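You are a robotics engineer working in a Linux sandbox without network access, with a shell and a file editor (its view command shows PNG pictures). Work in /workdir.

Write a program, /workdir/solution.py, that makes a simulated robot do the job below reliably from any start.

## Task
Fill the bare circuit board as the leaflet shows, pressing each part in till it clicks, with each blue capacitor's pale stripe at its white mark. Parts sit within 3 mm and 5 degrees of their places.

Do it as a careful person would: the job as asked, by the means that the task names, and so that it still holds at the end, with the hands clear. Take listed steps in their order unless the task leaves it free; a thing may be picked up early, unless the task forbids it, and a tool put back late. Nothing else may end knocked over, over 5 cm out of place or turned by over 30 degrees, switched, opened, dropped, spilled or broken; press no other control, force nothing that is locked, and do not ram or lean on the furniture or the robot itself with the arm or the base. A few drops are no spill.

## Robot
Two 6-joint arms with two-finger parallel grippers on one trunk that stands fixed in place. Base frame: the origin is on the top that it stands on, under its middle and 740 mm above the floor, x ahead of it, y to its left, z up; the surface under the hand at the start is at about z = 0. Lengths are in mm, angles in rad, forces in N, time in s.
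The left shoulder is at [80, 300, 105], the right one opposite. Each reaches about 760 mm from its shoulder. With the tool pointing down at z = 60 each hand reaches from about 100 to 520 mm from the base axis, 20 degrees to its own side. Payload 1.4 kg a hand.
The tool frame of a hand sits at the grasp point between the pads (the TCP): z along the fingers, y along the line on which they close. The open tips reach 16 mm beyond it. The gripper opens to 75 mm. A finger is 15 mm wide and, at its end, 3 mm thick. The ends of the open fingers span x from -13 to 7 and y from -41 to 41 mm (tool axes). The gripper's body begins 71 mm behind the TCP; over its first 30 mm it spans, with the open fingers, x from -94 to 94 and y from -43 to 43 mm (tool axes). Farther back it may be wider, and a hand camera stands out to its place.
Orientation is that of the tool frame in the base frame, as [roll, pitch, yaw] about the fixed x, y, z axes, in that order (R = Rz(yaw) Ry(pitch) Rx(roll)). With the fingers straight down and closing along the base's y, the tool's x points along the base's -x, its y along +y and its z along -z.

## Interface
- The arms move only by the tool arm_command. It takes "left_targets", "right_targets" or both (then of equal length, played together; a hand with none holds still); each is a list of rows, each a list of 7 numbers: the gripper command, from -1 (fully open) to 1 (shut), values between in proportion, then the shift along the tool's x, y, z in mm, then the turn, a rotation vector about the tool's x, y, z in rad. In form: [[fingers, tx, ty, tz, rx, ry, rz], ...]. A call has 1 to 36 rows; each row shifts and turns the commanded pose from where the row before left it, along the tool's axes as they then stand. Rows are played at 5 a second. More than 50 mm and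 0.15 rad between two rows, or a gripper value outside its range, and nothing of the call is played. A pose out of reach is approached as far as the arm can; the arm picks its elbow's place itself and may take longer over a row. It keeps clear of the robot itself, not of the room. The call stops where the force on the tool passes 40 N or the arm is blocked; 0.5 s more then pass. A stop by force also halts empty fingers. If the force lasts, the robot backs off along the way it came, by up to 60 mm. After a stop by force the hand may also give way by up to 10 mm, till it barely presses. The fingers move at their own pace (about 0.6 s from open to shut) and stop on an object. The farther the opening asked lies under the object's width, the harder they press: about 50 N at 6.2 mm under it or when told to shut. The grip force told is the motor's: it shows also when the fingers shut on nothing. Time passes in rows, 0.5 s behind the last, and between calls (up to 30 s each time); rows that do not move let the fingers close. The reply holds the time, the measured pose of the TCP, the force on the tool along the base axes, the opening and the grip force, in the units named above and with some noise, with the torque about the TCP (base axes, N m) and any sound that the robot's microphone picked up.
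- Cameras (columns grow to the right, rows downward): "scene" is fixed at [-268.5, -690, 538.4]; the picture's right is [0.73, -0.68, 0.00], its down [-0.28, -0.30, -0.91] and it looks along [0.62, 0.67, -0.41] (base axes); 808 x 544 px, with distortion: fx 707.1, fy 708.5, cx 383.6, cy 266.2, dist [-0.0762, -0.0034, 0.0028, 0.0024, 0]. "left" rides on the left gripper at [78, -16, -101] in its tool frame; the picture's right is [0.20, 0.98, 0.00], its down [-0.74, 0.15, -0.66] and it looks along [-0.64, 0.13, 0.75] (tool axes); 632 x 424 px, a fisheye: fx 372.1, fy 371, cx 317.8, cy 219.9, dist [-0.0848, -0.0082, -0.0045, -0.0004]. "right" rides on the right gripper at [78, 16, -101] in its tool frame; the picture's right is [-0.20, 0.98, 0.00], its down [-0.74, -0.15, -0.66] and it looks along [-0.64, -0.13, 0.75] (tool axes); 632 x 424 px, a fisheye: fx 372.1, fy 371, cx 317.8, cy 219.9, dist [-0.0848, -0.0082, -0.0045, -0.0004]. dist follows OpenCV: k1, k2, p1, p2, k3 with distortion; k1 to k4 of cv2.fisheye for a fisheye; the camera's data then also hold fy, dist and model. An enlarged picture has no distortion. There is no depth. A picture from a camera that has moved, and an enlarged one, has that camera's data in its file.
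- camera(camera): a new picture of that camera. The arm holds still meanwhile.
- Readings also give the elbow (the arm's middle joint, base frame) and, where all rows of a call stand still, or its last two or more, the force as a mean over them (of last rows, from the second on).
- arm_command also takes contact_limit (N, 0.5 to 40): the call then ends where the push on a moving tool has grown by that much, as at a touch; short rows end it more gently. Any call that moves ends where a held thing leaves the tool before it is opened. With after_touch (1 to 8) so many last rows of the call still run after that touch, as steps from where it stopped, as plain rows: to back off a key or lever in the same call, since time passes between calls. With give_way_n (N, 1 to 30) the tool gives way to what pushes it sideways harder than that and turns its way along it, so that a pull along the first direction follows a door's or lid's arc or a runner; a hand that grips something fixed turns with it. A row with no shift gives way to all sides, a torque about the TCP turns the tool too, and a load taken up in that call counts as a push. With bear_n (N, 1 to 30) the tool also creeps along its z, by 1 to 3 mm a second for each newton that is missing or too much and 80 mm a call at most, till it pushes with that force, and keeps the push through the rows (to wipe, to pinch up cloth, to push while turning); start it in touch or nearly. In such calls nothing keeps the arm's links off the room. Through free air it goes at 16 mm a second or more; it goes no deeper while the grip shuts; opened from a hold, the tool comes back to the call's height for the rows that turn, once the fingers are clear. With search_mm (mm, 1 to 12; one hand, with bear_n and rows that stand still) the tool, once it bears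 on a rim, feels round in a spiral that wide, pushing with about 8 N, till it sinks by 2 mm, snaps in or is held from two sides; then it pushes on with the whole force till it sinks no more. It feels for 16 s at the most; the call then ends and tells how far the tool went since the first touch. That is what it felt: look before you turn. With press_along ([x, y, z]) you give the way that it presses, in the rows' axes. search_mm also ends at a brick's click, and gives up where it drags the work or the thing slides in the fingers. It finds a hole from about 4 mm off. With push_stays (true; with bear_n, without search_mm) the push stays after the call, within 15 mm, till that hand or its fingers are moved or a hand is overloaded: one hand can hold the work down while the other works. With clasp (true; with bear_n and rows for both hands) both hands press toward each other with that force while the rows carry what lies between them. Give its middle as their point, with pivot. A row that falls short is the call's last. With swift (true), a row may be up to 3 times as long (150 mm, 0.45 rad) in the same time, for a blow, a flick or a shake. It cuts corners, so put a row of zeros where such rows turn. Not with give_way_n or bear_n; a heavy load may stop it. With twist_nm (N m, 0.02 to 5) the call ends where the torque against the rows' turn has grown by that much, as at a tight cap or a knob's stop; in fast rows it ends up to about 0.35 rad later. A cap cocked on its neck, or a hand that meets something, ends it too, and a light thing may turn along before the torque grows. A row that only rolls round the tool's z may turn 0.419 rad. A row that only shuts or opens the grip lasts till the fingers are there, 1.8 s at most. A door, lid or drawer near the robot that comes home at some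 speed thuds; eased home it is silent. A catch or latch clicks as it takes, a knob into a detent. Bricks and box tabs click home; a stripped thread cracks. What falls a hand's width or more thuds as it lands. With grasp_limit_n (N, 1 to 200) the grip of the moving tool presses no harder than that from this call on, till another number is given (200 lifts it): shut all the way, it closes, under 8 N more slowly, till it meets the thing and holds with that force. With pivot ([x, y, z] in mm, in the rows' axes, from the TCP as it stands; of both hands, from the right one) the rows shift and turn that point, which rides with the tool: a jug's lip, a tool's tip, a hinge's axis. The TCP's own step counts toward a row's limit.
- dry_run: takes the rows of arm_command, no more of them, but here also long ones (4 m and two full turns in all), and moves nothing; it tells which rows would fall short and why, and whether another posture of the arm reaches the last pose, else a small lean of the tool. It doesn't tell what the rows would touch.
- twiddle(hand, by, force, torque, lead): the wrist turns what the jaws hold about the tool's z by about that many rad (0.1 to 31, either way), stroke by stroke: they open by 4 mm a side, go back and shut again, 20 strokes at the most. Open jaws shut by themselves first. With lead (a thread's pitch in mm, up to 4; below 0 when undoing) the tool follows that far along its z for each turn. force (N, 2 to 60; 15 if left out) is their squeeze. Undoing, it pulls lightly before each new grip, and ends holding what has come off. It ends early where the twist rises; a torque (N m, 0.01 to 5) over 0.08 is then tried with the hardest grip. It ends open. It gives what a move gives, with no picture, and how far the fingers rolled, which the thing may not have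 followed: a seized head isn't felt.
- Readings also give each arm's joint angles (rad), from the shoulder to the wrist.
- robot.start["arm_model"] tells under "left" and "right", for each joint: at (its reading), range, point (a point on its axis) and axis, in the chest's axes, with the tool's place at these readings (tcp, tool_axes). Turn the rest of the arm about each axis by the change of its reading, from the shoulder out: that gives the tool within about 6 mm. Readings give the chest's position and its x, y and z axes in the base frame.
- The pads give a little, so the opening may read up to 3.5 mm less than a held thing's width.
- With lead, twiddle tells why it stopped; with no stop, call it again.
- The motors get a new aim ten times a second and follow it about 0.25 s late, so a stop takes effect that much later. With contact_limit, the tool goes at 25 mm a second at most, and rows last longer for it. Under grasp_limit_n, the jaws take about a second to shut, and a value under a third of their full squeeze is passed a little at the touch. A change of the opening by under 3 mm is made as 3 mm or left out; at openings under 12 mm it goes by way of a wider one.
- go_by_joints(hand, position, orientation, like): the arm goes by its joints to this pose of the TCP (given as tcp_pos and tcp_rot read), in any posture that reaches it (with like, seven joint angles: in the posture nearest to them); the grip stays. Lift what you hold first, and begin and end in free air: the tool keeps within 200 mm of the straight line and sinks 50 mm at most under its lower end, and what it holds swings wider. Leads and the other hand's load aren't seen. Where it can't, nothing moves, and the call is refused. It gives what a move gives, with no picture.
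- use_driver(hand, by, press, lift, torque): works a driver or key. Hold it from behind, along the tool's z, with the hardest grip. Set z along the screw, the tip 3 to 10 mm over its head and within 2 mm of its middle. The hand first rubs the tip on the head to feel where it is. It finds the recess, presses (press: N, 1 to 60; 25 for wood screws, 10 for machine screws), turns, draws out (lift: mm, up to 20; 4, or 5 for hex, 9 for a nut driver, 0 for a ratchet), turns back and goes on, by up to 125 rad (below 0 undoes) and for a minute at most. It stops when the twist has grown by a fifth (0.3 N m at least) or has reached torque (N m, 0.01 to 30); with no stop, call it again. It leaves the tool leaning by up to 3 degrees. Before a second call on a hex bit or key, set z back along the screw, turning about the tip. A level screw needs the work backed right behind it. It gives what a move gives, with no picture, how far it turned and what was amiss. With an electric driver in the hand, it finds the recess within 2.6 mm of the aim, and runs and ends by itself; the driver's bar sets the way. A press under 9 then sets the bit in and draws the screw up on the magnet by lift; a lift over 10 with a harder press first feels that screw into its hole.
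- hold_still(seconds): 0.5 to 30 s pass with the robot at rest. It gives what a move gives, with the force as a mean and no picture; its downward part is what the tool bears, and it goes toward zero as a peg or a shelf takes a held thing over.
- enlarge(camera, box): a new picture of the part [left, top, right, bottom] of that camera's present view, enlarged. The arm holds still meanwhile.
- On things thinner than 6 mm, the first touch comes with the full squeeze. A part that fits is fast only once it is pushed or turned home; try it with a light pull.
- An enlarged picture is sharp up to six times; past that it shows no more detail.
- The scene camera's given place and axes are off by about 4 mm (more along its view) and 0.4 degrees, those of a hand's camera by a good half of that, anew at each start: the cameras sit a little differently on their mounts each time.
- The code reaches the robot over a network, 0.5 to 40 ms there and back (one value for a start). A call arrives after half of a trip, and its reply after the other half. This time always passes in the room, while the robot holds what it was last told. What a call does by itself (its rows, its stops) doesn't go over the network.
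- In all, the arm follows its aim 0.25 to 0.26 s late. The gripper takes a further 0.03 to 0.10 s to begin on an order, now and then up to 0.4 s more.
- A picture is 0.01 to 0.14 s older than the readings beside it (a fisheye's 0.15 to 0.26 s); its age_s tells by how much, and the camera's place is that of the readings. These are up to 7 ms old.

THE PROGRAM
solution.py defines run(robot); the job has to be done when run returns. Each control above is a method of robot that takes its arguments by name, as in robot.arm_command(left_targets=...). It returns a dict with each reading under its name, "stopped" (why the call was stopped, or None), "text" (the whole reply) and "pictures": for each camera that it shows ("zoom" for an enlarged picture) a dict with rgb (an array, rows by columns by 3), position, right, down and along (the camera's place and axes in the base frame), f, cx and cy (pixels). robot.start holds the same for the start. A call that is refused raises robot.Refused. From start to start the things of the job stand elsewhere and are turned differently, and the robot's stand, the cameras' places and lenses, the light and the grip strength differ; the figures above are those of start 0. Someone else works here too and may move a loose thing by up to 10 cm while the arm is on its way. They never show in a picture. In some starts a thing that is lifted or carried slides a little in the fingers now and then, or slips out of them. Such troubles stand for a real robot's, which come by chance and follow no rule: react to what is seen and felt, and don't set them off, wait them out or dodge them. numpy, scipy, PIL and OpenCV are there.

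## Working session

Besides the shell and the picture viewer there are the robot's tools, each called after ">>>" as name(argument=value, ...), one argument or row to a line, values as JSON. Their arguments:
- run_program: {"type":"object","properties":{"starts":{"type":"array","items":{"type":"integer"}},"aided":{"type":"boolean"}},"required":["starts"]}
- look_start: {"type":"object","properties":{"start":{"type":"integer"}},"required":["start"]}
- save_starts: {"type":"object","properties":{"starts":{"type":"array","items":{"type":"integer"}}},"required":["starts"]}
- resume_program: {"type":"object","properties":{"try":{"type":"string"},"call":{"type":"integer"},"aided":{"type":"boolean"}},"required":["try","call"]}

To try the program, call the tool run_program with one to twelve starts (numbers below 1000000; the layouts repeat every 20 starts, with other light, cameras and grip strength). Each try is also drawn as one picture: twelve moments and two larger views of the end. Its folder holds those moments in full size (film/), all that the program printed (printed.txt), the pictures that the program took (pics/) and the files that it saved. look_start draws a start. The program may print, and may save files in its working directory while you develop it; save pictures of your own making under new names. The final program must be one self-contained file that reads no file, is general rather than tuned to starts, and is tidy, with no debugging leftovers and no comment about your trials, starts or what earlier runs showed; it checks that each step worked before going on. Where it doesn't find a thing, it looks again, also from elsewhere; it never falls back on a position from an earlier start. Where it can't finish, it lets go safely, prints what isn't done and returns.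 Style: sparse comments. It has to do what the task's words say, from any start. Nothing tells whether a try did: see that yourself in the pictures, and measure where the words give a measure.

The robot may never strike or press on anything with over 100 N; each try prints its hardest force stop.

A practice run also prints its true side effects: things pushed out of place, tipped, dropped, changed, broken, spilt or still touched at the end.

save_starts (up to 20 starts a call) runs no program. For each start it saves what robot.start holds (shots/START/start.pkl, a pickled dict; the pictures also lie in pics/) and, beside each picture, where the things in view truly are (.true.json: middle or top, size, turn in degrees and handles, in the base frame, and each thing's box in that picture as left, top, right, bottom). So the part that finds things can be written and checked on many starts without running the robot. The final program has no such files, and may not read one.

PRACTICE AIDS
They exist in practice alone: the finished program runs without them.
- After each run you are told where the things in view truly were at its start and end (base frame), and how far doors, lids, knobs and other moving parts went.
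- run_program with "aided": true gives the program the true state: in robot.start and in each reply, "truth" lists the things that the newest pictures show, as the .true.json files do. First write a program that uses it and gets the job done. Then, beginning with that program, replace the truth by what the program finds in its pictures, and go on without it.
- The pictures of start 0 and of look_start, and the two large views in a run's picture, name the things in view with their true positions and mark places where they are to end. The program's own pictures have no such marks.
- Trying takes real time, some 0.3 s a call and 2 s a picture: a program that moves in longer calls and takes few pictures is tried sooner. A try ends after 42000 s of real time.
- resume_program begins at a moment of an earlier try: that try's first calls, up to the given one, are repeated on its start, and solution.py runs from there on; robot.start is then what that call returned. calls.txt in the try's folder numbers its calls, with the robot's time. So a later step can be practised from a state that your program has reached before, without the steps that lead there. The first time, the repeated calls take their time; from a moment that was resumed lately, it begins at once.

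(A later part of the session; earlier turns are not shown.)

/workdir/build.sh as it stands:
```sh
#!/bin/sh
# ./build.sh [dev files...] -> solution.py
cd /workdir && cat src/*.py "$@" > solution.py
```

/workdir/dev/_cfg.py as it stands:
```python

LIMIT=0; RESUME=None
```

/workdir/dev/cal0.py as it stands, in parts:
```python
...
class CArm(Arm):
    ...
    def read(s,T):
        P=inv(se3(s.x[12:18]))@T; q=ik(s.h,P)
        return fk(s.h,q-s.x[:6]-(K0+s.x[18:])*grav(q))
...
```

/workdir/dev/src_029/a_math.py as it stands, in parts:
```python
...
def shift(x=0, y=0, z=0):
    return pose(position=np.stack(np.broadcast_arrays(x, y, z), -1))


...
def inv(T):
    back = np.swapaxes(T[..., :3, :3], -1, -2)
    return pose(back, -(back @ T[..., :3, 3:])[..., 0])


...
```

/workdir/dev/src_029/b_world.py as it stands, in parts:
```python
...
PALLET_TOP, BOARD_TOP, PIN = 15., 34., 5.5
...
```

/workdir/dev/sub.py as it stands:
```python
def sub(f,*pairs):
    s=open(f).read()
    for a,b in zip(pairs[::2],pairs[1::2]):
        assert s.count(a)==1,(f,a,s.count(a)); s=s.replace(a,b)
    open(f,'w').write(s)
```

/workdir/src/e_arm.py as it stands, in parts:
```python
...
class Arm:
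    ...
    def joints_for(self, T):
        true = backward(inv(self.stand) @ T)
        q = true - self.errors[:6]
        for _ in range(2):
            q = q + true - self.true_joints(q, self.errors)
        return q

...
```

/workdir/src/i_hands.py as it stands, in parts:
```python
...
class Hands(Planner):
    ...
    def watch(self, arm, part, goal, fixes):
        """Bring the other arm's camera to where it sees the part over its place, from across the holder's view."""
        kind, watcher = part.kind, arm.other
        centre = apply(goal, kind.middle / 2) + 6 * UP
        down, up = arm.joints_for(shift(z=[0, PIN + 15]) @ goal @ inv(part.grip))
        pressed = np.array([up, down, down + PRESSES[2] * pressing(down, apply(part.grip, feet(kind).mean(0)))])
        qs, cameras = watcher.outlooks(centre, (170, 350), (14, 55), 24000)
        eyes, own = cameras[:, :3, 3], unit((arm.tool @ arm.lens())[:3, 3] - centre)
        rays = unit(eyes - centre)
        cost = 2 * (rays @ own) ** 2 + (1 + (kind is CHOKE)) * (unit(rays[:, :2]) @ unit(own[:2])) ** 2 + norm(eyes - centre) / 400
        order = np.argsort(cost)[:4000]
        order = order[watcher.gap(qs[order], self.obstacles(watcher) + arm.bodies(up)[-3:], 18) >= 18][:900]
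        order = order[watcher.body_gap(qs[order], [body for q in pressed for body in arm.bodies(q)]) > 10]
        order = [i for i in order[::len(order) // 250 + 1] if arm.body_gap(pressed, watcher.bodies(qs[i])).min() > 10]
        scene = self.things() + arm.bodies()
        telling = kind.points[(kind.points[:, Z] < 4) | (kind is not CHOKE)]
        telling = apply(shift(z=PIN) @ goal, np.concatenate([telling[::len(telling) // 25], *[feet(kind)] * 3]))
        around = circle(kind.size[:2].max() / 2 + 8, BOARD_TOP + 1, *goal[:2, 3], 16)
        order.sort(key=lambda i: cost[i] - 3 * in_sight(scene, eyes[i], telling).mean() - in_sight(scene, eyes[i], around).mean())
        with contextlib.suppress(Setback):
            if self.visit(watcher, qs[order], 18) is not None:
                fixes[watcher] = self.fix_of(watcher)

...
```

```bash
cd /workdir && cat src/g_cell.py && cat dev/run.py dev/mk.sh
```

```text
# ---------------------------------------------------------------- finding the parts

SEARCH_AREA = grid(np.arange(-290., 251, 20), np.arange(-420., 421, 20), [12.])
GOOD_FIT = .5


class Part:
    def __init__(self, kind, T):
        self.kind, self.T = kind, T
        self.grip = self.hold = self.place = self.fast = None

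    @property
    def middle(self):
        return apply(self.T, self.kind.middle)


class Cell:
    """What is known of the work place, and the looking that it comes from."""

    def __init__(self, robot):
        self.robot = robot
        self.arms = [Arm(robot, name) for name in SIDE]
        self.arms[0].other, self.arms[1].other = self.arms[::-1]
        self.loose, self.seated, self.mishaps = [], [], []
        self.surveyed = False

    def things(self, without=None):
        return FURNITURE + [(part.kind.body, part.T) for part in self.loose + self.seated if part is not without]

    def fixed(self, arm):
        return [(ROOM, arm.stand @ inv(arm.foot))]

    def obstacles(self, arm, without=None):
        unseen = [] if self.surveyed else [(Body([box(1400, 1400, (0, 75), 'other')]), np.eye(4))]
        return self.things(without) + self.fixed(arm) + unseen + arm.other.bodies() + arm.other.carried()

    def park(self, arm):
        if not arm.parked:
            arm.travel(arm.home, self.obstacles(arm))

    def visit(self, arm, choices, margin=25.):
        """Go to the first of these joint positions that has room and a free way; returns its index."""
        scene = self.obstacles(arm)
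        for at in range(0, min(len(choices), 400), 20):
            for index in at + np.flatnonzero(arm.gap(choices[at:at + 20], scene, margin) >= margin)[:2]:
                if path := arm.route(choices[index], scene):
                    arm.travel(choices[index], scene, path)
                    return index
        return None

    def anchor(self, view, unsure=False):
        """Anchor a view on the furniture and the seated parts, if need be from farther off."""
        scene = self.things() + [item for arm in self.arms for item in arm.carried()]
        landmarks, reaches = [(part.kind.bulk, part.T) for part in self.seated], (4, 3, 3, 2, 1.2, .8, .6)
        agreed = None if unsure else anchor(view, scene, reaches, .3, landmarks)
        return agreed or anchor(view, scene, (5, 5) + reaches, .3 if unsure else .36, landmarks, search=True)

    def sight(self, arm, point=None, radius=None, unsure=False):
        """Take a picture, anchor it on the furniture, and add it to the arm's calibration."""
        view = arm.look(point, radius)
        agreed = self.anchor(view, unsure)
        if agreed and agreed[1] > 150:
            arm.learn(view, agreed[0])
        return view

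    def calibrate(self, arm):
        """Look at the board from different postures till the arm's errors are known."""
        centre, views = BOARD_TOP * UP, []
        for attempt in range(24):
            found = len(arm.sightings)
            if found:
                qs, cameras = arm.outlooks(centre, (190, 310), (42, 85))
                slopes = arm.camera_slopes(qs[:250])[1] * np.repeat([1, 250], 3)[:, None]
                order = np.argsort(-np.einsum('nij,jk,nik->n', slopes, arm.doubt, slopes) * (1 if found > 1 else -1))
            else:
                qs, cameras = arm.outlooks(centre + RANDOM.normal(0, 15 * attempt, 3) * (1, 1, 0), (290, 340), (55, 85))
                order = np.argsort(arm.tool_at(qs)[:, X, 3] - arm.tool_at(qs)[:, Z, 3])
            if self.visit(arm, qs[order], 28 if found > 2 else 40) is None:
                continue
            views.append(arm.look())
            information = locate_board(views[-1], 40 if found > 1 else 200)
            if information is not None:
                arm.learn(views[-1], information)
            if len(arm.sightings) == 8:
                break
        else:
            raise Setback(f'the {arm.name} hand did not find the board')
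        guesses, arm.sightings = [arm.tool_at(view.q) @ arm.lens() for view in views], []
        for view, guess in zip(views, guesses):
            view.T = guess
            information = locate_board(view, 10)
            if information is not None:
                arm.learn(view, information)
        if not arm.other.sightings:
            arm.other.base = arm.stand @ inv(arm.foot) @ arm.other.foot
        return views

    def covered(self, arm, cameras, points):
        """Which of the points each camera pose shows well, clear of the hand's own fingers."""
        local = apply(inv(cameras), points)
        pixels = arm.wide.project_local(local)
        steep = (cameras[:, None, Z, 3] - points[:, Z]) > .6 * norm(local)
        fingertip = arm.wide.project_local(apply(inv(arm.lens()), TIP * UP))
        clear = pixels[..., 1] < fingertip[1] - 25 + .55 * np.maximum(np.abs(pixels[..., 0] - fingertip[0]) - 15 - 1.4 * arm.width, 0)
        return arm.wide.holds(pixels, 15) & clear & steep & (norm(local) < 380)

    def scan(self, arm, points, times=2):
        """Wide pictures that between them show the points so many times."""
        qs, cameras = arm.outlooks(points, (200, 320), (50, 88), 3000)
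        keep = arm.gap(qs, self.obstacles(arm), 25) >= 25
        qs, shown = qs[keep], self.covered(arm, cameras[keep], points)
        wanted, views = times * shown.any(0).astype(float), []
        while len(qs) and (shown @ wanted).max() > min(12, .1 * len(points)):
            order = np.argsort(-(shown @ wanted))
            index = self.visit(arm, qs[order])
            if index is None:
                break
            views.append(self.sight(arm))
            wanted = np.maximum(wanted - shown[order[index]], 0)
            keep = norm(arm.tool_at(qs)[:, :3, 3] - arm.tool[:3, 3]) > 40
            qs, shown = qs[keep], shown[keep]
        return views

    def close_up(self, arm, point, radius, before, without=None):
        """An enlarged picture of a place, from a direction unlike those of the views before."""
        qs, cameras = arm.outlooks(point, (175, 290), (38, 75), 6000)
        if not len(qs):
            return None
        offsets = cameras[:, :3, 3] - point
        alike = np.max([unit(offsets) @ unit(view.eye - point) for view in before] + [0 * qs[:, 0]], 0)
        order = np.argsort(3 * alike + .25 * np.abs(qs - arm.q).max(1) + norm(offsets) / 400)[:1500]
        order = order[arm.gap(qs[order], self.obstacles(arm), 20) >= 20]
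        blockers = [(TENT, np.eye(4)), (BOARD, np.eye(4))] + self.things(without)[len(FURNITURE):]
        order = [i for i in order[:90] if in_sight(blockers, cameras[i, :3, 3], point[None], 12)[0]
                 and in_sight(arm.bodies(qs[i])[:2], cameras[i, :3, 3], point[None])[0]]
        if self.visit(arm, qs[order], 20) is None:
            return None
        return self.sight(arm, point, radius)

    def inspect(self, point, kinds, radius, without=None):
        """Look at a place from several sides; returns the best fit of these kinds and the views."""
        scene, views, fit = self.things(without), [], None
        arms = sorted(self.arms, key=lambda arm: abs(norm(arm.stand[:2, 3] - point[:2]) - 340) + 80 * arm.parked)
        for count in (3, 4, 5):
            while arms and len(views) < count:
                self.park(arms[0].other)
                view = self.close_up(arms[0], point, radius, views, without)
                if view is None:
                    arms.pop(0)
                else:
                    views.append(view)
            if len(views) < (count if fit else 1):
                break
            clues = [Clues(view, scene, point) for view in views]
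            fit, *others = sorted((recognise(kind, clues, scene, point) for kind in kinds), key=lambda fit: -fit.merit)
            fit.lead = min([fit.lead] + [fit.merit - other.merit for other in others])
            if fit.quality < GOOD_FIT - .2 or fit.quality > GOOD_FIT + .1 and fit.lead > 30:
                break
            point, arms = apply(fit.T, fit.kind.middle), arms[::-1]
        return fit, views

    def missing(self):
        found = [part.kind for part in self.loose + self.seated + [arm.load for arm in self.arms if arm.load]]
        return [kind for kind in KINDS for _ in range(sum(k is kind for k, _, _ in LEAFLET) - found.count(kind))]

    def within_reach(self, points):
        x, y, _ = apply(self.arms[0].foot @ inv(self.arms[0].stand), points).T
        return (x > 108) & (np.abs(y) < 560)

    def search(self, views, area):
        """Inspect what these views show and the scene doesn't explain, the clearest first, till no part is missing."""
        tried = []
        for least in (.4, .22):
            if not self.missing():
                break
            found = [item for item in strangers(views, self.things(), area) if item[0] > least and self.within_reach(item[1])][:40]
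            if least > .3:
                found.sort(key=lambda item: (item[1][Y] > -40, SIGNS.index(item[2]), -item[0]))
            for _, point, (_, kinds, radius) in found:
                known = self.things()[len(FURNITURE):]
                if (set(kinds) & set(self.missing()) and clearance(known, point[None]) > 3
                        and not any(set(kinds) <= set(same) and norm(point - place) < 20 for place, same in tried)
                        and len(tried) < 6):
                    fit, _ = self.inspect(point, kinds, 2.2 * radius + 26)
                    if fit and fit.quality > GOOD_FIT + .2 * (fit.lead < 15):
                        self.loose.append(Part(fit.kind, resting(fit.kind, fit.T, self.things())))
                    else:
                        tried.append((point, kinds))

    def survey(self):
        views = []
        for arm in self.arms:
            own = self.calibrate(arm)
            own += self.scan(arm, SEARCH_AREA[(SEARCH_AREA[:, Y] * arm.side > -30) & self.within_reach(SEARCH_AREA)])
            arm.gain[:] = white_balance(own, FURNITURE)
            self.park(arm)
            views += own
        self.search(views, SEARCH_AREA)
        self.surveyed = True

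import sys,pickle,time,io,os,traceback,re
SEEN=set(); MOVES=[]; TRUTH=[]
LOG=[]; CALLS=[0]; T00=[0]
def pack(v): return dict(new=1,jpg=cv2.imencode('.png',v.rgb)[1],T=v.T,focus=v.focus,middle=v.middle,bend=v.bend,sureness=v.sureness,name=v.name,gain=v.gain,riding=[T for b,T in v.riding],standing=[T for b,T in v.standing])
def shared():
    S={'ROOM':ROOM,'RAILS':RAILS}
    for k in KINDS: S['k'+k.name]=k
    for i,p in enumerate(LEAFLET): S[f'p{i}']=p
    return S
def dump_job(job):
    S={id(v):k for k,v in shared().items()}; S[id(job.robot)]='robot'
    class P(pickle.Pickler):
        def persistent_id(s,o): return S.get(id(o)) or (('cls',o.__name__) if isinstance(o,type) and globals().get(o.__name__) is o and o.__name__!='Rotation' else None)
    f=io.BytesIO(); P(f).dump(job); return f.getvalue()
def load_job(data,robot):
    S=dict(shared(),robot=robot)
    class U(pickle.Unpickler):
        def persistent_load(s,k): return globals()[k[1]] if isinstance(k,tuple) else S[k]
    return U(io.BytesIO(data)).load()
class Counted:
    def __init__(s,r): s.r=r; s.start=r.start; s.Refused=r.Refused; s.t=0
    def __getattr__(s,n):
        def f(**k):
            CALLS[0]+=1; o=getattr(s.r,n)(**k); s.t=o.get('time_s',s.t); TRUTH[:]=o.get('truth') or TRUTH
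            if n=='arm_command':
                h='left' if 'left_targets' in k else 'right'
                odd=[l for l in o['text'].split('\n') if not l.startswith(('time_s','left_','right_','chest'))and l.strip()]
                odd=[l for l in odd if re.sub(r'[-\d.]+','',l) not in SEEN or 'heard' in l or 'short' in l]; SEEN.update(re.sub(r'[-\d.]+','',l) for l in odd)
                if odd or o['stopped']: say('   !',h,o['stopped'],odd)
            return o
        return f
def truth_of(T,kind):
    b=[t for t in TRUTH if t['name']=='bare board']; c=[t for t in TRUTH if kind.name.split()[-1] in t['name'] and 'centre' in t]
    if not b or not c: return ''
    B=np.array(b[0]['centre'])*(1,1,0); t=min(c,key=lambda t:norm(np.array(t['centre'])-B-T[:3,3]))
    return 'T(%.1f %.1f %.1f) tilt %s'%(*(np.array(t['centre'])-B),t.get('tilt'))
def say(*a): OUT.write(' '.join(str(x) for x in (CALLS[0],)+a)+'\n'); OUT.flush()
def wrap(cls,name,before=None,after=None):
    f=getattr(cls,name)
    def g(self,*a,**k):
        if before: before(self,*a,**k)
        o=f(self,*a,**k)
        if after: after(o,self,*a,**k)
        return o
    setattr(cls,name,g)
def instrument():
    def tracked(fit,job,part,T,views,spread,held=False):
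        LOG.append(dict(tag='track',call=CALLS[0],kind=part.kind.name,T=T,spread=spread,views=[pack(v) for v in views],fit=fit and dict(vars(fit),kind=None),scene=[(p.kind.name,p.T) for p in job.loose+job.seated if p is not part]))
        c=apply(T,part.kind.middle)
        if fit: say('   fit',f'#{len(LOG)-1} e{fit.edges:.2f} c{fit.colour:.2f}',*[twist_at(c,e@inv(T))*np.repeat([1,57.3],3) for e in fit.each])
        else: say('   fit',f'#{len(LOG)-1} NONE')
    wrap(Hands,'track',after=tracked)
    def inspected(o,job,point,kinds,radius,without=None):
        fit,views=o; LOG.append(dict(tag='inspect',call=CALLS[0],point=point,kinds=[k.name for k in kinds],fit=fit and dict(vars(fit),kind=fit.kind.name),views=[pack(v) for v in views],scene=[(p.kind.name,p.T) for p in job.loose+job.seated]))
        say(' inspect',f'#{len(LOG)-1}',point,fit and f'{fit.kind.name} q{fit.quality:.2f} lead{fit.lead:.0f} n{len(views)}')
    wrap(Cell,'inspect',after=inspected)
    def gauged(fit,job,arm,part,goal,fixes):
        if not fit: return
        m=Misfit(part.kind,fit.T,goal); miss=apply(fit.T,feet(part.kind))-apply(m.goal,feet(part.kind))
        say('  peck' if sys._getframe(2).f_code.co_name!='press' else '  probe',' '.join(str(x) for x in miss),log6(fit.T@inv(m.goal))[3:]*57.3,'IN'*int(m.entered),len(fixes),truth_of(fit.T,part.kind))
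    wrap(Hands,'gauge',after=gauged)
    def planned(o,job,parts,places,ease=0):
        leg,p=o; say('plan',parts[0].kind.name,ease,leg and f"{leg.giver.name[0]}{leg.taker.name[0] if leg.taker else ''}{'' if leg.place else '>put'} {leg.cost:.1f}",f'{time.process_time()-T00[0]:.0f}s')
    wrap(Planner,'plan',lambda *a,**k:T00.__setitem__(0,time.process_time()),planned)
    for n in('pick','hand_over','put_down','insert','find','find_again','set_aside','recover'): wrap(Job,n,lambda job,*a,n=n:say(' '+n,f't={job.robot.t:.0f}'))
    N=[0]
    def sighted(view,job,arm,point=None,radius=None,unsure=False):
        if unsure:
            LOG.append(dict(tag='sight',call=CALLS[0],views=[pack(view)],fit=None,q=view.q,scene=[(p.kind.name,p.T) for p in job.loose+job.seated]))
            c=view.eye+150*view.T[:3,2]; say('   sight',f'#{len(LOG)-1}',arm.name,twist_at(c,view.T@inv(OLD[0]))*np.repeat([1,57.3],3),twist_at(c,view.T@inv(arm.tool@arm.lens()))[:3])
    OLD=[0]; wrap(Arm,'look',None,lambda v,*a:OLD.__setitem__(0,v.T)); wrap(Cell,'sight',after=sighted)
    def moved(text,arm,qs,**k):
        MOVES.append((CALLS[0],arm.name,np.array(qs),arm.motors,arm.force,sys._getframe(2).f_code.co_name))
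        if MOVES[-1][-1]=='press': say('   press',(arm.q-arm.aim)*1e3,arm.force,(arm.tool@arm.load.grip)[:3,3])
        elif np.abs(arm.q-arm.aim).max()>.035: say('   OFF',arm.name,(arm.q-arm.aim)*1e3)
    wrap(Arm,'play',after=moved)
    wrap(Arm,'settle',lambda arm,T,point=np.zeros(3),**k:N.__setitem__(0,(CALLS[0],norm(apply(arm.tool,point)-apply(T,point)))),lambda o,arm,*a,**k:say('   settle',f'{N[0][1]:.1f}->{o:.1f} in {CALLS[0]-N[0][0]}'))
    wrap(Arm,'set_opening',None,lambda o,arm,w,**k:say('   width',arm.name,f'{w:.1f} {arm.width:.1f}'))
    wrap(Arm,'reset_command',None,lambda o,arm:say('   reset',arm.name,arm.adrift,(arm.q-arm.aim)*1e3))
    wrap(Job,'step',lambda job,places:CK.__setitem__(CALLS[0],dump_job(job)))
    rec=Job.recover
    def recover(job):
        if sys.exc_info()[0] and not issubclass(sys.exc_info()[0],Setback): say('SETBACK',traceback.format_exc())
        rec(job)
    Job.recover=recover
    NS=[0]
    def told(s,*a):
        say('SETBACK',*a); Exception.__init__(s,*a); NS[0]+=1
        if NS[0]>24: raise KeyboardInterrupt
    Setback.__init__=told
CK={}
import builtins
def print(*a):
    if str(a[0]).startswith('Not done'): say(*a)
def run(robot):
    global OUT
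    np.set_printoptions(precision=1,suppress=True,linewidth=200); cv2.setNumThreads(1)
    OUT=open('trace.txt','w'); instrument(); robot=Counted(robot); job=None
    try:
        if RESUME:
            CALLS[0]=RESUME[1]; job=load_job(pickle.load(open(f'/workdir/runs/{RESUME[0]}/ck.pkl','rb'))[RESUME[1]],robot)
        else:
            job=Job(robot)
        if LIMIT:
            step=Job.step; n0=len(job.seated)
            def limited(self,places):
                if len(self.seated)>=n0+LIMIT: raise KeyboardInterrupt
                step(self,places)
            Job.step=limited
        job.work(); job.finish()
    except KeyboardInterrupt: pass
    except Exception: say(traceback.format_exc()); builtins.print(traceback.format_exc()[-600:])
    finally:
        if job: CK[CALLS[0]]=dump_job(job)
        pickle.dump(CK,open('ck.pkl','wb')); pickle.dump(LOG,open('log.pkl','wb')); pickle.dump(MOVES,open('moves.pkl','wb'))
    builtins.print(len(job.seated),'seated',CALLS[0],'calls',round(time.process_time()),'s cpu')
#!/bin/bash
# mk.sh LIMIT [try call]
cd /workdir
if [ -n "$2" ]; then R="('$2',$3)"; else R=None; fi
printf "\nLIMIT=$1; RESUME=$R\n" > dev/_cfg.py
./build.sh dev/run.py dev/_cfg.py $EXTRA
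```

```bash
cd /workdir && cat > /tmp/ed.py <<'EOF'
exec(open('dev/sub.py').read())
sub('src/i_hands.py',
"""        down, up = arm.joints_for(shift(z=[0, PIN + 15]) @ goal @ inv(part.grip))
""",
"""        down, near = arm.joints_for(shift(z=[0, 1]) @ goal @ inv(part.grip))
        up = down + (PIN + 15) * (near - down)
""")
EOF
python /tmp/ed.py && grep -n "def shift" -A8 src/a_math.py && grep -n "def pressing" -A8 src/*.py && dev/mk.sh 0 && python -c "import solution" && cat src/h_plan.py
```

```text
31:def shift(x=0, y=0, z=0):
32-    return pose(position=np.stack(np.broadcast_arrays(x, y, z), -1))
33-
34-
35-def turn(axis, angle):
36-    out = np.broadcast_to(np.eye(4), np.shape(angle) + (4, 4)).copy()
37-    i, j, c, s = (axis + 1) % 3, (axis + 2) % 3, np.cos(angle), np.sin(angle)
38-    out[..., i, i], out[..., i, j], out[..., j, i], out[..., j, j] = c, -s, s, c
39-    return out
src/h_plan.py:14:def pressing(q, point):
src/h_plan.py-15-    """What to add to the command for each newton that a point of the tool is to push down with."""
src/h_plan.py-16-    T = forward(q)
src/h_plan.py-17-    return -(apply(forward(q[..., None, :] + 1e-5 * np.eye(6)), point)[..., Z] - apply(T, point)[..., None, Z]) / 1e-5 / STIFFNESS
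src/h_plan.py-18-
src/h_plan.py-19-
src/h_plan.py-20-class Leg:
src/h_plan.py-21-    """Taking a part from where it is to a goal, in one hand or by way of both."""
src/h_plan.py-22-


# ---------------------------------------------------------------- planning

STIFFNESS = np.array([80, 80, 80, 10, 10, 10]) * 1e3
STAND_OFF = 32.
FUSE_AXIS = 42.


def seat(kind, x, y):
    return shift(x, y, FUSE_AXIS - kind.middle[Z] if kind is FUSE else BOARD_TOP)


def pressing(q, point):
    """What to add to the command for each newton that a point of the tool is to push down with."""
    T = forward(q)
    return -(apply(forward(q[..., None, :] + 1e-5 * np.eye(6)), point)[..., Z] - apply(T, point)[..., None, Z]) / 1e-5 / STIFFNESS


class Leg:
    """Taking a part from where it is to a goal, in one hand or by way of both."""

    def __init__(self, cost, giver, first, goal, taker=None, second=None, meeting=None):
        self.cost, self.giver, self.first, self.goal = cost, giver, first, goal
        self.taker, self.second, self.meeting, self.place = taker, second, meeting, None


def cheapest(legs):
    return min(filter(None, legs), key=lambda leg: leg.cost, default=None)


class Planner(Cell):
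    def finger_room(self, tools, openings, scene):
        """Room that the fingers have from the ground, and from other things."""
        points = np.concatenate([apply(tools @ shift(z=-back), finger_pairs(openings, count))
                                 for back, count in ((0, None), (12, 30))], 1)
        return clearance(GROUND, points, 0, 4), clearance(scene[len(GROUND):], points, 0, 4)

    def holds(self, arm, part, T, grips, seating=False, ease=0.):
        """Those of the grips that the arm can have on the part at this pose, the best first."""
        tools = T @ grips.G
        lean = np.arccos(np.clip(-tools[:, Z, Z], -1, 1))
        keep = (lean < .56 + .1 * ease) & (grips.askew < 2.2 + 2 * ease) & (np.abs(tools[:, Z, Y]) < .1) if seating else lean < 1.1
        grips, tools, lean = grips[keep], tools[keep], lean[keep]
        q = arm.joints_for(tools)
        off = arm.joints_for(shift(z=16) @ tools if seating else tools @ shift(z=-STAND_OFF))
        spare, stretch = np.minimum(slack(q), slack(off)), np.maximum(STRETCHED + .1 - np.minimum(q, off)[:, 2], 0)
        if seating:
            spare = np.minimum(spare, slack(q + 30 * pressing(q, TIP * UP)) + .03)
        keep = np.flatnonzero(spare > .06 - .035 * ease)
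        keep = keep[np.argsort((grips.cost + lean + stretch)[keep])[:2500]]
        if not len(keep):
            return grips[keep]
        grips, tools, lean, q, spare, stretch = (values[keep] for values in (grips, tools, lean, q, spare, stretch))
        scene = self.things(part)
        ground, room = self.finger_room(tools, grips.width + 5 - 2 * ease, scene)
        body = np.minimum(clearance(scene, apply(tools, arm.palm_balls[:, :3]), arm.palm_balls[:, 3], 15),
                          arm.body_gap(q, scene + self.fixed(arm)))
        good = (ground > .9 - ease) & (room > 1 - ease) & (body > 6 - 3 * ease)
        extra = (.5 * np.maximum(3.5 - room, 0) + .3 * np.maximum(2 - ground, 0) + (15 - body) / 15
                 + (lean / (.3 if seating else .8)) ** 2 + 3 * np.maximum(.2 - spare, 0) + 8 * stretch ** 2)
        for failed in (tool for who, tool in self.mishaps if who is arm):
            extra = extra + 2 * (norm(tools[:, :3, 3] - failed[:3, 3]) < 20) * (angle_between(tools, failed) < .2)
        return grips.dearer(np.where(good, extra, np.inf))

    @functools.cache
    def postures(self, arm):
        """Joint positions with the tool in the open space between the arms."""
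        places = apply(arm.stand @ inv(arm.foot), RANDOM.uniform((190, -150, 95), (400, 150, 270), (60000, 3)))
        q = arm.joints_for(pose(Rotation.random(len(places), RANDOM).as_matrix(), places))
        q = q[slack(q) > .1][:9000]
        q = q[arm.gap(q, FURNITURE + self.fixed(arm), 20) >= 20]
        return q, arm.tool_at(q)

    def meeting(self, part, giver, first, taker, second):
        """A cost and a pose of the part at which both arms can hold it and come and go."""
        q2, tools = self.postures(taker)
        poses = tools @ inv(second)
        q1 = giver.joints_for(poses @ first)
        keep = slack(q1) > .1
        q1, q2, poses = q1[keep], q2[keep], poses[keep]
        backs = [arm.joints_for(poses @ G @ shift(z=-STAND_OFF - 8)) for arm, G in ((giver, first), (taker, second))]
        spare = np.min([slack(q) for q in (q1, q2, *backs)], 0)
        cost = 4 * np.maximum(.35 - spare, 0) + poses[:, Z, 3] / 250 + .3 * (np.abs(poses[:, :2, 3]) < (100, 130)).all(1)
        order = [i for i in np.argsort(cost) if spare[i] > .1][:24]
        if not order:
            return None
        scene = self.things(part) + self.fixed(giver)
        room = np.min([arm.gap(q[order], scene, 20, False) for arm, q in zip((giver, taker) * 2, (q1, q2, *backs))], 0)
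        for i in np.array(order)[room >= 20][:8]:
            if all(arm.body_gap(q[None], arm.other.bodies(other), 20)[0] >= 20
                   for arm, q, other in ((giver, q1[i], q2[i]), (taker, q2[i], q1[i]))):
                return cost[i], poses[i]
        return None

    def handover(self, part, giver, starts, taker, ends, bound, ease):
        """The best leg that passes the part from one arm to the other, if it costs less than the bound."""
        pairs = [(a.cost[0] + b.cost[0] + 1.5 * max(angle, 0), a, b, goal) for a in starts.by_way(30) for goal, grips in ends
                 for b in grips.by_way(14) if (angle := a.G[0, :3, Z] @ b.G[0, :3, Z]) < .55]
        best = None
        for hope, a, b, goal in sorted(pairs, key=lambda pair: pair[0])[:60]:
            if hope + 1.2 > bound:
                break
            fixed, a, b = hope - a.cost[0] - b.cost[0], a[:: len(a) // 24 + 1], b[:10]
            meeting = self.meeting(part, giver, a.G[len(a) // 2], taker, b.G[0])
            if meeting is None or hope + meeting[0] > bound:
                continue
            room = hands_apart(giver, a, taker, b, 8)
            costs = np.where(room > 1 - ease, a.cost[:, None] + b.cost + .6 * np.maximum(3.2 - room, 0), np.inf) + fixed + .5
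            i, j = np.unravel_index(costs.argmin(), costs.shape)
            meeting = costs[i, j] + meeting[0] < bound and self.meeting(part, giver, a.G[i], taker, b.G[j])
            if meeting:
                bound = costs[i, j] + meeting[0]
                best = Leg(bound, giver, a[i], goal, taker, b[j], meeting[1])
        return best

    def leg(self, part, starts, goals, ends, seating, ease=0., bound=14.):
        """The best leg from the holds at the start (by arm) to any of the goals, whose holds are in ends."""
        legs = []
        for (arm, grips), goal in itertools.product(starts.items(), goals):
            both = self.holds(arm, part, goal, grips, seating, ease)
            if len(both):
                legs.append(Leg(both.cost[0], arm, both[0], goal))
        for arm, grips in starts.items():
            best = cheapest(legs)
            legs.append(self.handover(part, arm, grips, arm.other, ends(arm.other), best.cost if best else bound, ease))
        return cheapest(legs)

    def rests(self, part, count, steady=True):
        """Some poses of the part on free ground between the arms: steady ones, or as it hangs from a hand that points down."""
        kind, scene = part.kind, self.things(part)
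        spots = apply(self.arms[0].stand @ inv(self.arms[0].foot), RANDOM.uniform((190, -200, 0), (380, 200, 0), (600, 3)))
        reach = kind.body.radius + 4
        edge = np.min([spots[:, X] + 190, 300 - np.abs(spots[:, Y])], 0)
        spots[:, Z] = np.where(edge > 0, PALLET_TOP, 0)
        room = np.minimum(clearance(scene[len(GROUND):], spots[:, None] + 6 * UP, reach, 25), 3 * (np.abs(edge) - reach + 4))
        spots = spots[np.argsort(-room + norm(spots[:, :2] - (-100, self.arms[0].stand[Y, 3] - 300)) / 15)[:min(40, (room > 0).sum())]]
        tilt = np.pi / 2 + .125 * (kind is CHOKE)
        lying = ([turn(Y, a) for a in np.arange(24) * np.pi / 12] if kind is FUSE else
                 [turn(Y, tilt) @ turn(Z, a) for a in np.arange(24) * np.pi / 12] if kind is CAPACITOR else
                 [turn(Y, -tilt)] if kind is RECTIFIER else [turn(Y, tilt), turn(Y, -tilt)] + [np.eye(4)] * (kind is RELAY))
        if not steady:
            lying = [FLIP @ turn(Y, lean) @ pose(part.grip[:3, :3]) for lean in (-.4, -.2, 0, .2, .4)]
        poses = []
        for spot in spots[RANDOM.integers(len(spots), size=count)] if len(spots) else []:
            T = turn(Z, RANDOM.uniform(0, 2 * np.pi)) @ lying[RANDOM.integers(len(lying))] @ pose(position=-kind.middle)
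            poses.append(pose(position=spot - apply(T, kind.body.corners)[:, Z].min() * UP) @ T)
        return poses

    def starts(self, part, ease=0.):
        holder = [arm for arm in self.arms if arm.load is part]
        options = ({holder[0]: part.hold} if holder else
                   {arm: self.holds(arm, part, part.T, grips_of(part.kind, ease > 0), False, ease) for arm in self.arms})
        return {arm: grips for arm, grips in options.items() if len(grips)}

    def plan(self, parts, places, ease=0.):
        """The first leg of the best way for one of the parts into one of the places, and that part."""
        kind = parts[0].kind
        goals = [(seat(*place) @ S, place) for place in places for S in symmetries(kind)]
        poses = [goal for goal, _ in goals]

        @functools.cache
        def ends(arm):
            return [(goal, self.holds(arm, parts[0], goal, grips_of(kind), True, ease)) for goal in poses]

        starts, best, chosen = [self.starts(part, ease) for part in parts], None, None
        for part, holds in zip(parts, starts):
            leg = self.leg(part, holds, poses, ends, True, ease, best.cost if best else 14)
            if leg and leg is cheapest([best, leg]):
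                best, chosen = leg, part
        if best:
            best.place = next(place for goal, place in goals if goal is best.goal)
        bound = best.cost - 3 if best else np.inf
        for attempt, (part, holds) in zip(range(24), itertools.cycle([pair for pair in zip(parts, starts) if pair[1]])):
            if bound < 5 + .25 * attempt:
                break
            rests = self.rests(part, 40 if attempt % 3 < 2 else 1)
            first = self.leg(part, holds, rests, lambda arm: [(T, self.holds(arm, part, T, grips_of(kind))) for T in rests if len(rests) < 2], False, ease)
            if first:
                onward = {arm: self.holds(arm, part, first.goal, grips_of(kind)) for arm in self.arms}
                second = self.leg(part, onward, poses, ends, True, 0, min(bound - first.cost / 3, 14))
                if second and first.cost / 3 + second.cost < bound:
                    best, chosen, bound = first, part, first.cost / 3 + second.cost
        return best, chosen
```

>>> run_program(
  starts=[100,101,102,103],
)

```text
start 100: the program ran to its end; ended at 3023 s after 1587 calls; force stops 1, the hardest at 40 N; side effects: cb choke is still touched; picture: runs/030_start100/film.png
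truly, at the start (base frame, mm): cartridge fuse middle [470.0, -222.0, 20.0], turned 106.0 degrees; white header middle [179.0, 164.0, 20.0], turned -83.0 degrees; red header middle [153.0, -103.0, 9.0], turned -90.0 degrees; film capacitor middle [316.0, 172.0, 21.0], turned 111.0 degrees; film capacitor middle [314.0, -300.0, 21.0], turned -101.0 degrees; power relay middle [214.0, 109.0, 29.0], turned 132.0 degrees; cement resistor middle [211.0, -85.0, 20.0], turned 135.0 degrees; cement resistor middle [140.0, 126.0, 5.0], turned 166.0 degrees; finned rectifier middle [263.0, 37.0, 23.0], turned -13.0 degrees; ring choke middle [462.0, -33.0, 25.0], turned -112.0 degrees; electrolytic capacitor middle [408.0, 144.0, 31.0], turned 47.0 degrees; electrolytic capacitor middle [474.0, 65.0, 31.0], turned 9.0 degrees; electrolytic capacitor middle [472.0, -164.0, 31.0], turned -116.0 degrees; electrolytic capacitor middle [465.0, -339.0, 31.0], turned -137.0 degrees; bare board middle [353.0, -70.0, 38.0], turned -90.0 degrees; board kit pallet middle [443.0, -70.0, 20.0], turned -90.0 degrees
truly, at the end (base frame, mm): cartridge fuse middle [304.0, -83.0, 47.0], turned 90.0 degrees; white header middle [303.0, 7.0, 43.0], turned 90.0 degrees; red header middle [303.0, -155.0, 42.0], turned 90.0 degrees; film capacitor middle [345.0, -89.0, 38.0], turned 90.0 degrees; film capacitor middle [345.0, -49.0, 38.0], turned -90.0 degrees; power relay middle [345.0, -3.0, 38.0], turned -90.0 degrees; cement resistor middle [304.0, -21.0, 49.0], turned -90.0 degrees; cement resistor middle [189.0, -39.0, 22.0], turned 34.0 degrees; finned rectifier middle [306.0, -127.0, 51.0], turned -90.0 degrees; ring choke middle [352.0, -133.0, 49.0], turned 90.0 degrees; electrolytic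 capacitor middle [408.0, 144.0, 31.0], turned 47.0 degrees; electrolytic capacitor middle [474.0, 65.0, 31.0], turned 9.0 degrees; electrolytic capacitor middle [472.0, -164.0, 31.0], turned -116.0 degrees; electrolytic capacitor middle [465.0, -339.0, 31.0], turned -137.0 degrees; bare board middle [348.0, -71.0, 35.0], turned -90.0 degrees; board kit pallet middle [443.0, -70.0, 20.0], turned -90.0 degrees
8 seated 1587 calls 459 s cpu

start 101: the program ran to its end; ended at 1803 s after 919 calls; force stops 0; side effects: none; picture: runs/030_start101/film.png
truly, at the start (base frame, mm): cartridge fuse middle [188.0, -53.0, 20.0], turned -143.0 degrees; white header middle [237.0, 112.0, 20.0], turned -170.0 degrees; red header middle [297.0, 52.0, 20.0], turned -162.0 degrees; film capacitor middle [395.0, 202.0, 21.0], turned 65.0 degrees; film capacitor middle [271.0, -387.0, 13.0], turned -9.0 degrees; power relay middle [222.0, -134.0, 28.0], turned -91.0 degrees; cement resistor middle [365.0, 169.0, 20.0], turned -153.0 degrees; cement resistor middle [399.0, 239.0, 12.0], turned 5.0 degrees; finned rectifier middle [232.0, -189.0, 24.0], turned -17.0 degrees; ring choke middle [236.0, 14.0, 25.0], turned -71.0 degrees; electrolytic capacitor middle [438.0, 160.0, 45.0], turned -90.0 degrees; electrolytic capacitor middle [466.0, 36.0, 31.0], turned 104.0 degrees; electrolytic capacitor middle [438.0, -230.0, 45.0], turned -90.0 degrees; electrolytic capacitor middle [473.0, -325.0, 31.0], turned -2.0 degrees; bare board middle [353.0, -70.0, 38.0], turned -90.0 degrees; board kit pallet middle [443.0, -70.0, 20.0], turned -90.0 degrees
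truly, at the end (base frame, mm): cartridge fuse middle [307.0, -81.0, 42.0], turned -90.0 degrees; white header middle [307.0, 8.0, 37.0], turned 90.0 degrees; film capacitor middle [349.0, -88.0, 41.0], turned 90.0 degrees; film capacitor middle [349.0, -48.0, 41.0], turned 90.0 degrees; power relay middle [349.0, -2.0, 41.0], turned -90.0 degrees; cement resistor middle [307.0, -20.0, 43.0], turned 90.0 degrees; cement resistor middle [307.0, -43.0, 43.0], turned 90.0 degrees; finned rectifier middle [308.0, -126.0, 47.0], turned -90.0 degrees; ring choke middle [349.0, -134.0, 49.0], turned 90.0 degrees; electrolytic capacitor middle [394.0, -7.0, 56.0], turned -90.0 degrees; electrolytic capacitor middle [393.0, -133.0, 56.0], turned -90.0 degrees; electrolytic capacitor middle [394.0, -91.0, 56.0], turned -90.0 degrees; electrolytic capacitor middle [394.0, -49.0, 56.0], turned -90.0 degrees; bare board middle [353.0, -70.0, 38.0], turned -90.0 degrees; leaflet middle [614.0, -70.0, 148.0], turned -90.0 degrees; board kit pallet middle [443.0, -70.0, 20.0], turned -90.0 degrees
14 seated 919 calls 249 s cpu

start 102: the program ran to its end; ended at 2373 s after 1139 calls; force stops 0; side effects: none; picture: runs/030_start102/film.png
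truly, at the start (base frame, mm): cartridge fuse middle [414.0, -446.0, 5.0], turned -150.0 degrees; white header middle [468.0, 193.0, 10.0], turned 174.0 degrees; red header middle [573.0, -393.0, 20.0], turned 179.0 degrees; film capacitor middle [345.0, 124.0, 21.0], turned 127.0 degrees; film capacitor middle [323.0, -331.0, 21.0], turned 12.0 degrees; power relay middle [279.0, 5.0, 28.0], turned -65.0 degrees; cement resistor middle [535.0, 33.0, 20.0], turned 84.0 degrees; cement resistor middle [204.0, 158.0, 7.0], turned 10.0 degrees; finned rectifier middle [244.0, -268.0, 23.0], turned 142.0 degrees; ring choke middle [301.0, -170.0, 25.0], turned 50.0 degrees; electrolytic capacitor middle [436.0, 142.0, 31.0], turned 72.0 degrees; electrolytic capacitor middle [505.0, 76.0, 31.0], turned 106.0 degrees; electrolytic capacitor middle [537.0, -281.0, 31.0], turned 20.0 degrees; electrolytic capacitor middle [488.0, -398.0, 31.0], turned 5.0 degrees; bare board middle [403.0, -120.0, 38.0], turned -90.0 degrees; board kit pallet middle [493.0, -120.0, 20.0], turned -90.0 degrees
truly, at the end (base frame, mm): cartridge fuse middle [357.0, -132.0, 42.0], turned -90.0 degrees; white header middle [357.0, -42.0, 37.0], turned 90.0 degrees; red header middle [357.0, -204.0, 37.0], turned 90.0 degrees; film capacitor middle [399.0, -98.0, 41.0], turned 90.0 degrees; film capacitor middle [399.0, -138.0, 41.0], turned -90.0 degrees; power relay middle [399.0, -52.0, 41.0], turned -90.0 degrees; cement resistor middle [357.0, -94.0, 43.0], turned -90.0 degrees; cement resistor middle [357.0, -70.0, 43.0], turned -90.0 degrees; finned rectifier middle [358.0, -176.0, 47.0], turned -90.0 degrees; ring choke middle [399.0, -184.0, 49.0], turned -90.0 degrees; electrolytic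 capacitor middle [444.0, -99.0, 56.0], turned -90.0 degrees; electrolytic capacitor middle [444.0, -141.0, 56.0], turned -90.0 degrees; electrolytic capacitor middle [444.0, -183.0, 56.0], turned -90.0 degrees; electrolytic capacitor middle [444.0, -57.0, 56.0], turned -90.0 degrees; bare board middle [403.0, -120.0, 38.0], turned -90.0 degrees; board kit pallet middle [493.0, -120.0, 20.0], turned -90.0 degrees
14 seated 1139 calls 413 s cpu

start 103: the program ran to its end; ended at 2157 s after 1063 calls; force stops 0; side effects: none; picture: runs/030_start103/film.png
truly, at the start (base frame, mm): cartridge fuse middle [250.0, -303.0, 20.0], turned 29.0 degrees; white header middle [405.0, 199.0, 22.0], turned 84.0 degrees; red header middle [345.0, 144.0, 20.0], turned 107.0 degrees; film capacitor middle [378.0, 110.0, 21.0], turned -97.0 degrees; film capacitor middle [427.0, -257.0, 21.0], turned -56.0 degrees; power relay middle [401.0, 300.0, 14.0], turned -16.0 degrees; cement resistor middle [553.0, 275.0, 20.0], turned 172.0 degrees; cement resistor middle [588.0, 211.0, 20.0], turned 103.0 degrees; finned rectifier middle [506.0, -41.0, 23.0], turned 136.0 degrees; ring choke middle [471.0, -313.0, 25.0], turned -58.0 degrees; electrolytic capacitor middle [443.0, 125.0, 31.0], turned -169.0 degrees; electrolytic capacitor middle [501.0, 29.0, 31.0], turned 87.0 degrees; electrolytic capacitor middle [447.0, -197.0, 31.0], turned 48.0 degrees; electrolytic capacitor middle [575.0, -274.0, 31.0], turned 94.0 degrees; bare board middle [403.0, -20.0, 38.0], turned -90.0 degrees; board kit pallet middle [493.0, -20.0, 20.0], turned -90.0 degrees
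truly, at the end (base frame, mm): cartridge fuse middle [357.0, -31.0, 42.0], turned 90.0 degrees; white header middle [357.0, 58.0, 37.0], turned 90.0 degrees; red header middle [357.0, -104.0, 37.0], turned -89.0 degrees; film capacitor middle [399.0, -38.0, 41.0], turned 90.0 degrees; film capacitor middle [399.0, 3.0, 41.0], turned 90.0 degrees; power relay middle [399.0, 48.0, 41.0], turned -90.0 degrees; cement resistor middle [357.0, 30.0, 43.0], turned -90.0 degrees; cement resistor middle [357.0, 6.0, 43.0], turned -90.0 degrees; finned rectifier middle [359.0, -76.0, 47.0], turned -90.0 degrees; ring choke middle [399.0, -84.0, 49.0], turned -90.0 degrees; electrolytic capacitor middle [444.0, -41.0, 56.0], turned -90.0 degrees; electrolytic capacitor middle [444.0, 43.0, 56.0], turned -90.0 degrees; electrolytic capacitor middle [444.0, 1.0, 56.0], turned -90.0 degrees; electrolytic capacitor middle [444.0, -83.0, 56.0], turned -90.0 degrees; bare board middle [403.0, -20.0, 38.0], turned -90.0 degrees; board kit pallet middle [493.0, -20.0, 20.0], turned -90.0 degrees
14 seated 1063 calls 339 s cpu
```

```bash
cd /workdir && cp -r src dev/src_030 && python dev/sum.py 030_start100; grep -n "SETBACK\|OFF\| ! " runs/030_start100/trace.txt | grep -v heard | cut -c1-220 | head -60
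```

```text
030_start100
  188 fuse: pick inse.. snap3
  217 red header: pick hand inse.. snap4
  273 white header: pick hand inse [303 the left arm could not reach]... snap3
  322 film capacitor: pick hand inse.....p4. snap5
  383 film capacitor: pick hand inse....p4.5 snap4
  441 relay: pick hand inse..p4.3 snap4
  486 resistor: pick hand inse.... [537 the resistor has shifted in the fingers] inse... snap4
  564 resistor: pick hand inse [599 the left arm could not reach]..... [617 the resistor has shifted in the fingers] inse.... [639 the resistor has shifted in the fingers] inse... [658 the resistor has shifted in the fingers] set_ put_ pick inse........ [713 the resistor has shifted in the fingers] NOPLAN NOPLAN [717 there is no way to handle the resistor] set_ put_ find2 pick hand inse........... [812 the resistor has shifted in the fingers] set_ put_ find2 pick hand inse.......... [900 the resistor has shifted in the fingers] inse............ [947 the resistor did not go into its place] inse............ [994 the resistor did not go into its place] set_ put_ find2 pick [1023 the left arm stopped: stopped in row 1 (left hand): the force on the t] find2 pick hand inse............ [1107 the rectifier did not go into its place] inse............ [1154 the rectifier did not go into its place] set_ put_ find2 pick inse............ [1234 the rectifier did not go into its place] inse............ [1281 the rectifier did not go into its place] inse.....p8.8....... [1333 the rectifier did not go into its place] set_ put_ pick inse...p6.5...p6... snap10
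  1405 choke: pick hand inse.............. [1566 the left arm could not reach] [1567 the left arm could not reach]. [1584 the left arm could not reach] [1585 the left arm could not reach] [1586 the left arm could not reach] [1586 the left arm has no free way] [1587 the right arm could not reach]
1:1    ! left None ["left joints allow a turn about the tool's z of: [2.094, -2.094]"]
2:2    ! right None ["right joints allow a turn about the tool's z of: [2.094, -2.094]"]
89:303    ! left None ['left hand out of reach, approached as far as the arm can: row 14 (row 14: the arm would meet the other arm; short by 18.0 mm and 0.07 rad)']
90:303 SETBACK the left arm could not reach
239:537 SETBACK the resistor has shifted in the fingers
279:599    ! left None ['left hand out of reach, approached as far as the arm can: row 18 (row 18: the arm would meet the other arm; short by 19.0 mm and 0.105 rad)']
280:599 SETBACK the left arm could not reach
293:617 SETBACK the resistor has shifted in the fingers
310:639 SETBACK the resistor has shifted in the fingers
325:658 SETBACK the resistor has shifted in the fingers
362:713 SETBACK the resistor has shifted in the fingers
369:717 SETBACK there is no way to handle the resistor
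431:812 SETBACK the resistor has shifted in the fingers
482:900 SETBACK the resistor has shifted in the fingers
515:947 SETBACK the resistor did not go into its place
548:994 SETBACK the resistor did not go into its place
565:1023    ! left stopped in row 1 (left hand): the force on the tool passed its limit at 40 N (the readings are from after the stop); the commanded pose is now the measured one ['stops so far: 1, the hardest at 40 N', 
566:1023 SETBACK the left arm stopped: stopped in row 1 (left hand): the force on the tool passed its limit at 40 N (the readings are from after the stop); the commanded pose is now the measured one
617:1107 SETBACK the rectifier did not go into its place
650:1154 SETBACK the rectifier did not go into its place
697:1234 SETBACK the rectifier did not go into its place
730:1281 SETBACK the rectifier did not go into its place
768:1333 SETBACK the rectifier did not go into its place
942:1566    ! left None ['left hand out of reach, approached as far as the arm can: row 1 (row 1: the arm would meet the other arm; short by 28.0 mm and 0.07 rad)']
943:1566 SETBACK the left arm could not reach
944:1567    ! left None ['left hand out of reach, approached as far as the arm can: row 1 (row 1: the arm would meet the other arm; short by 25.0 mm and 0.0 rad)']
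945:1567 SETBACK the left arm could not reach
960:1584    ! left None ['left hand out of reach, approached as far as the arm can: row 8 (row 8: the arm would meet the other arm; short by 19.0 mm and 0.0 rad)']
961:1584 SETBACK the left arm could not reach
962:1585    ! left None ['left hand out of reach, approached as far as the arm can: row 1 (row 1: the arm would meet the other arm; short by 26.0 mm and 0.0 rad)']
963:1585 SETBACK the left arm could not reach
964:1586    ! left None ['left hand out of reach, approached as far as the arm can: row 1 (row 1: the arm would meet the other arm; short by 23.0 mm and 0.0 rad)']
965:1586 SETBACK the left arm could not reach
966:1586 SETBACK the left arm has no free way
967:1587    ! right None ['right hand out of reach, approached as far as the arm can: row 2 (row 2: the arm would meet the other arm; short by 3.0 mm and 0.0 rad)']
968:1587 SETBACK the right arm could not reach
```

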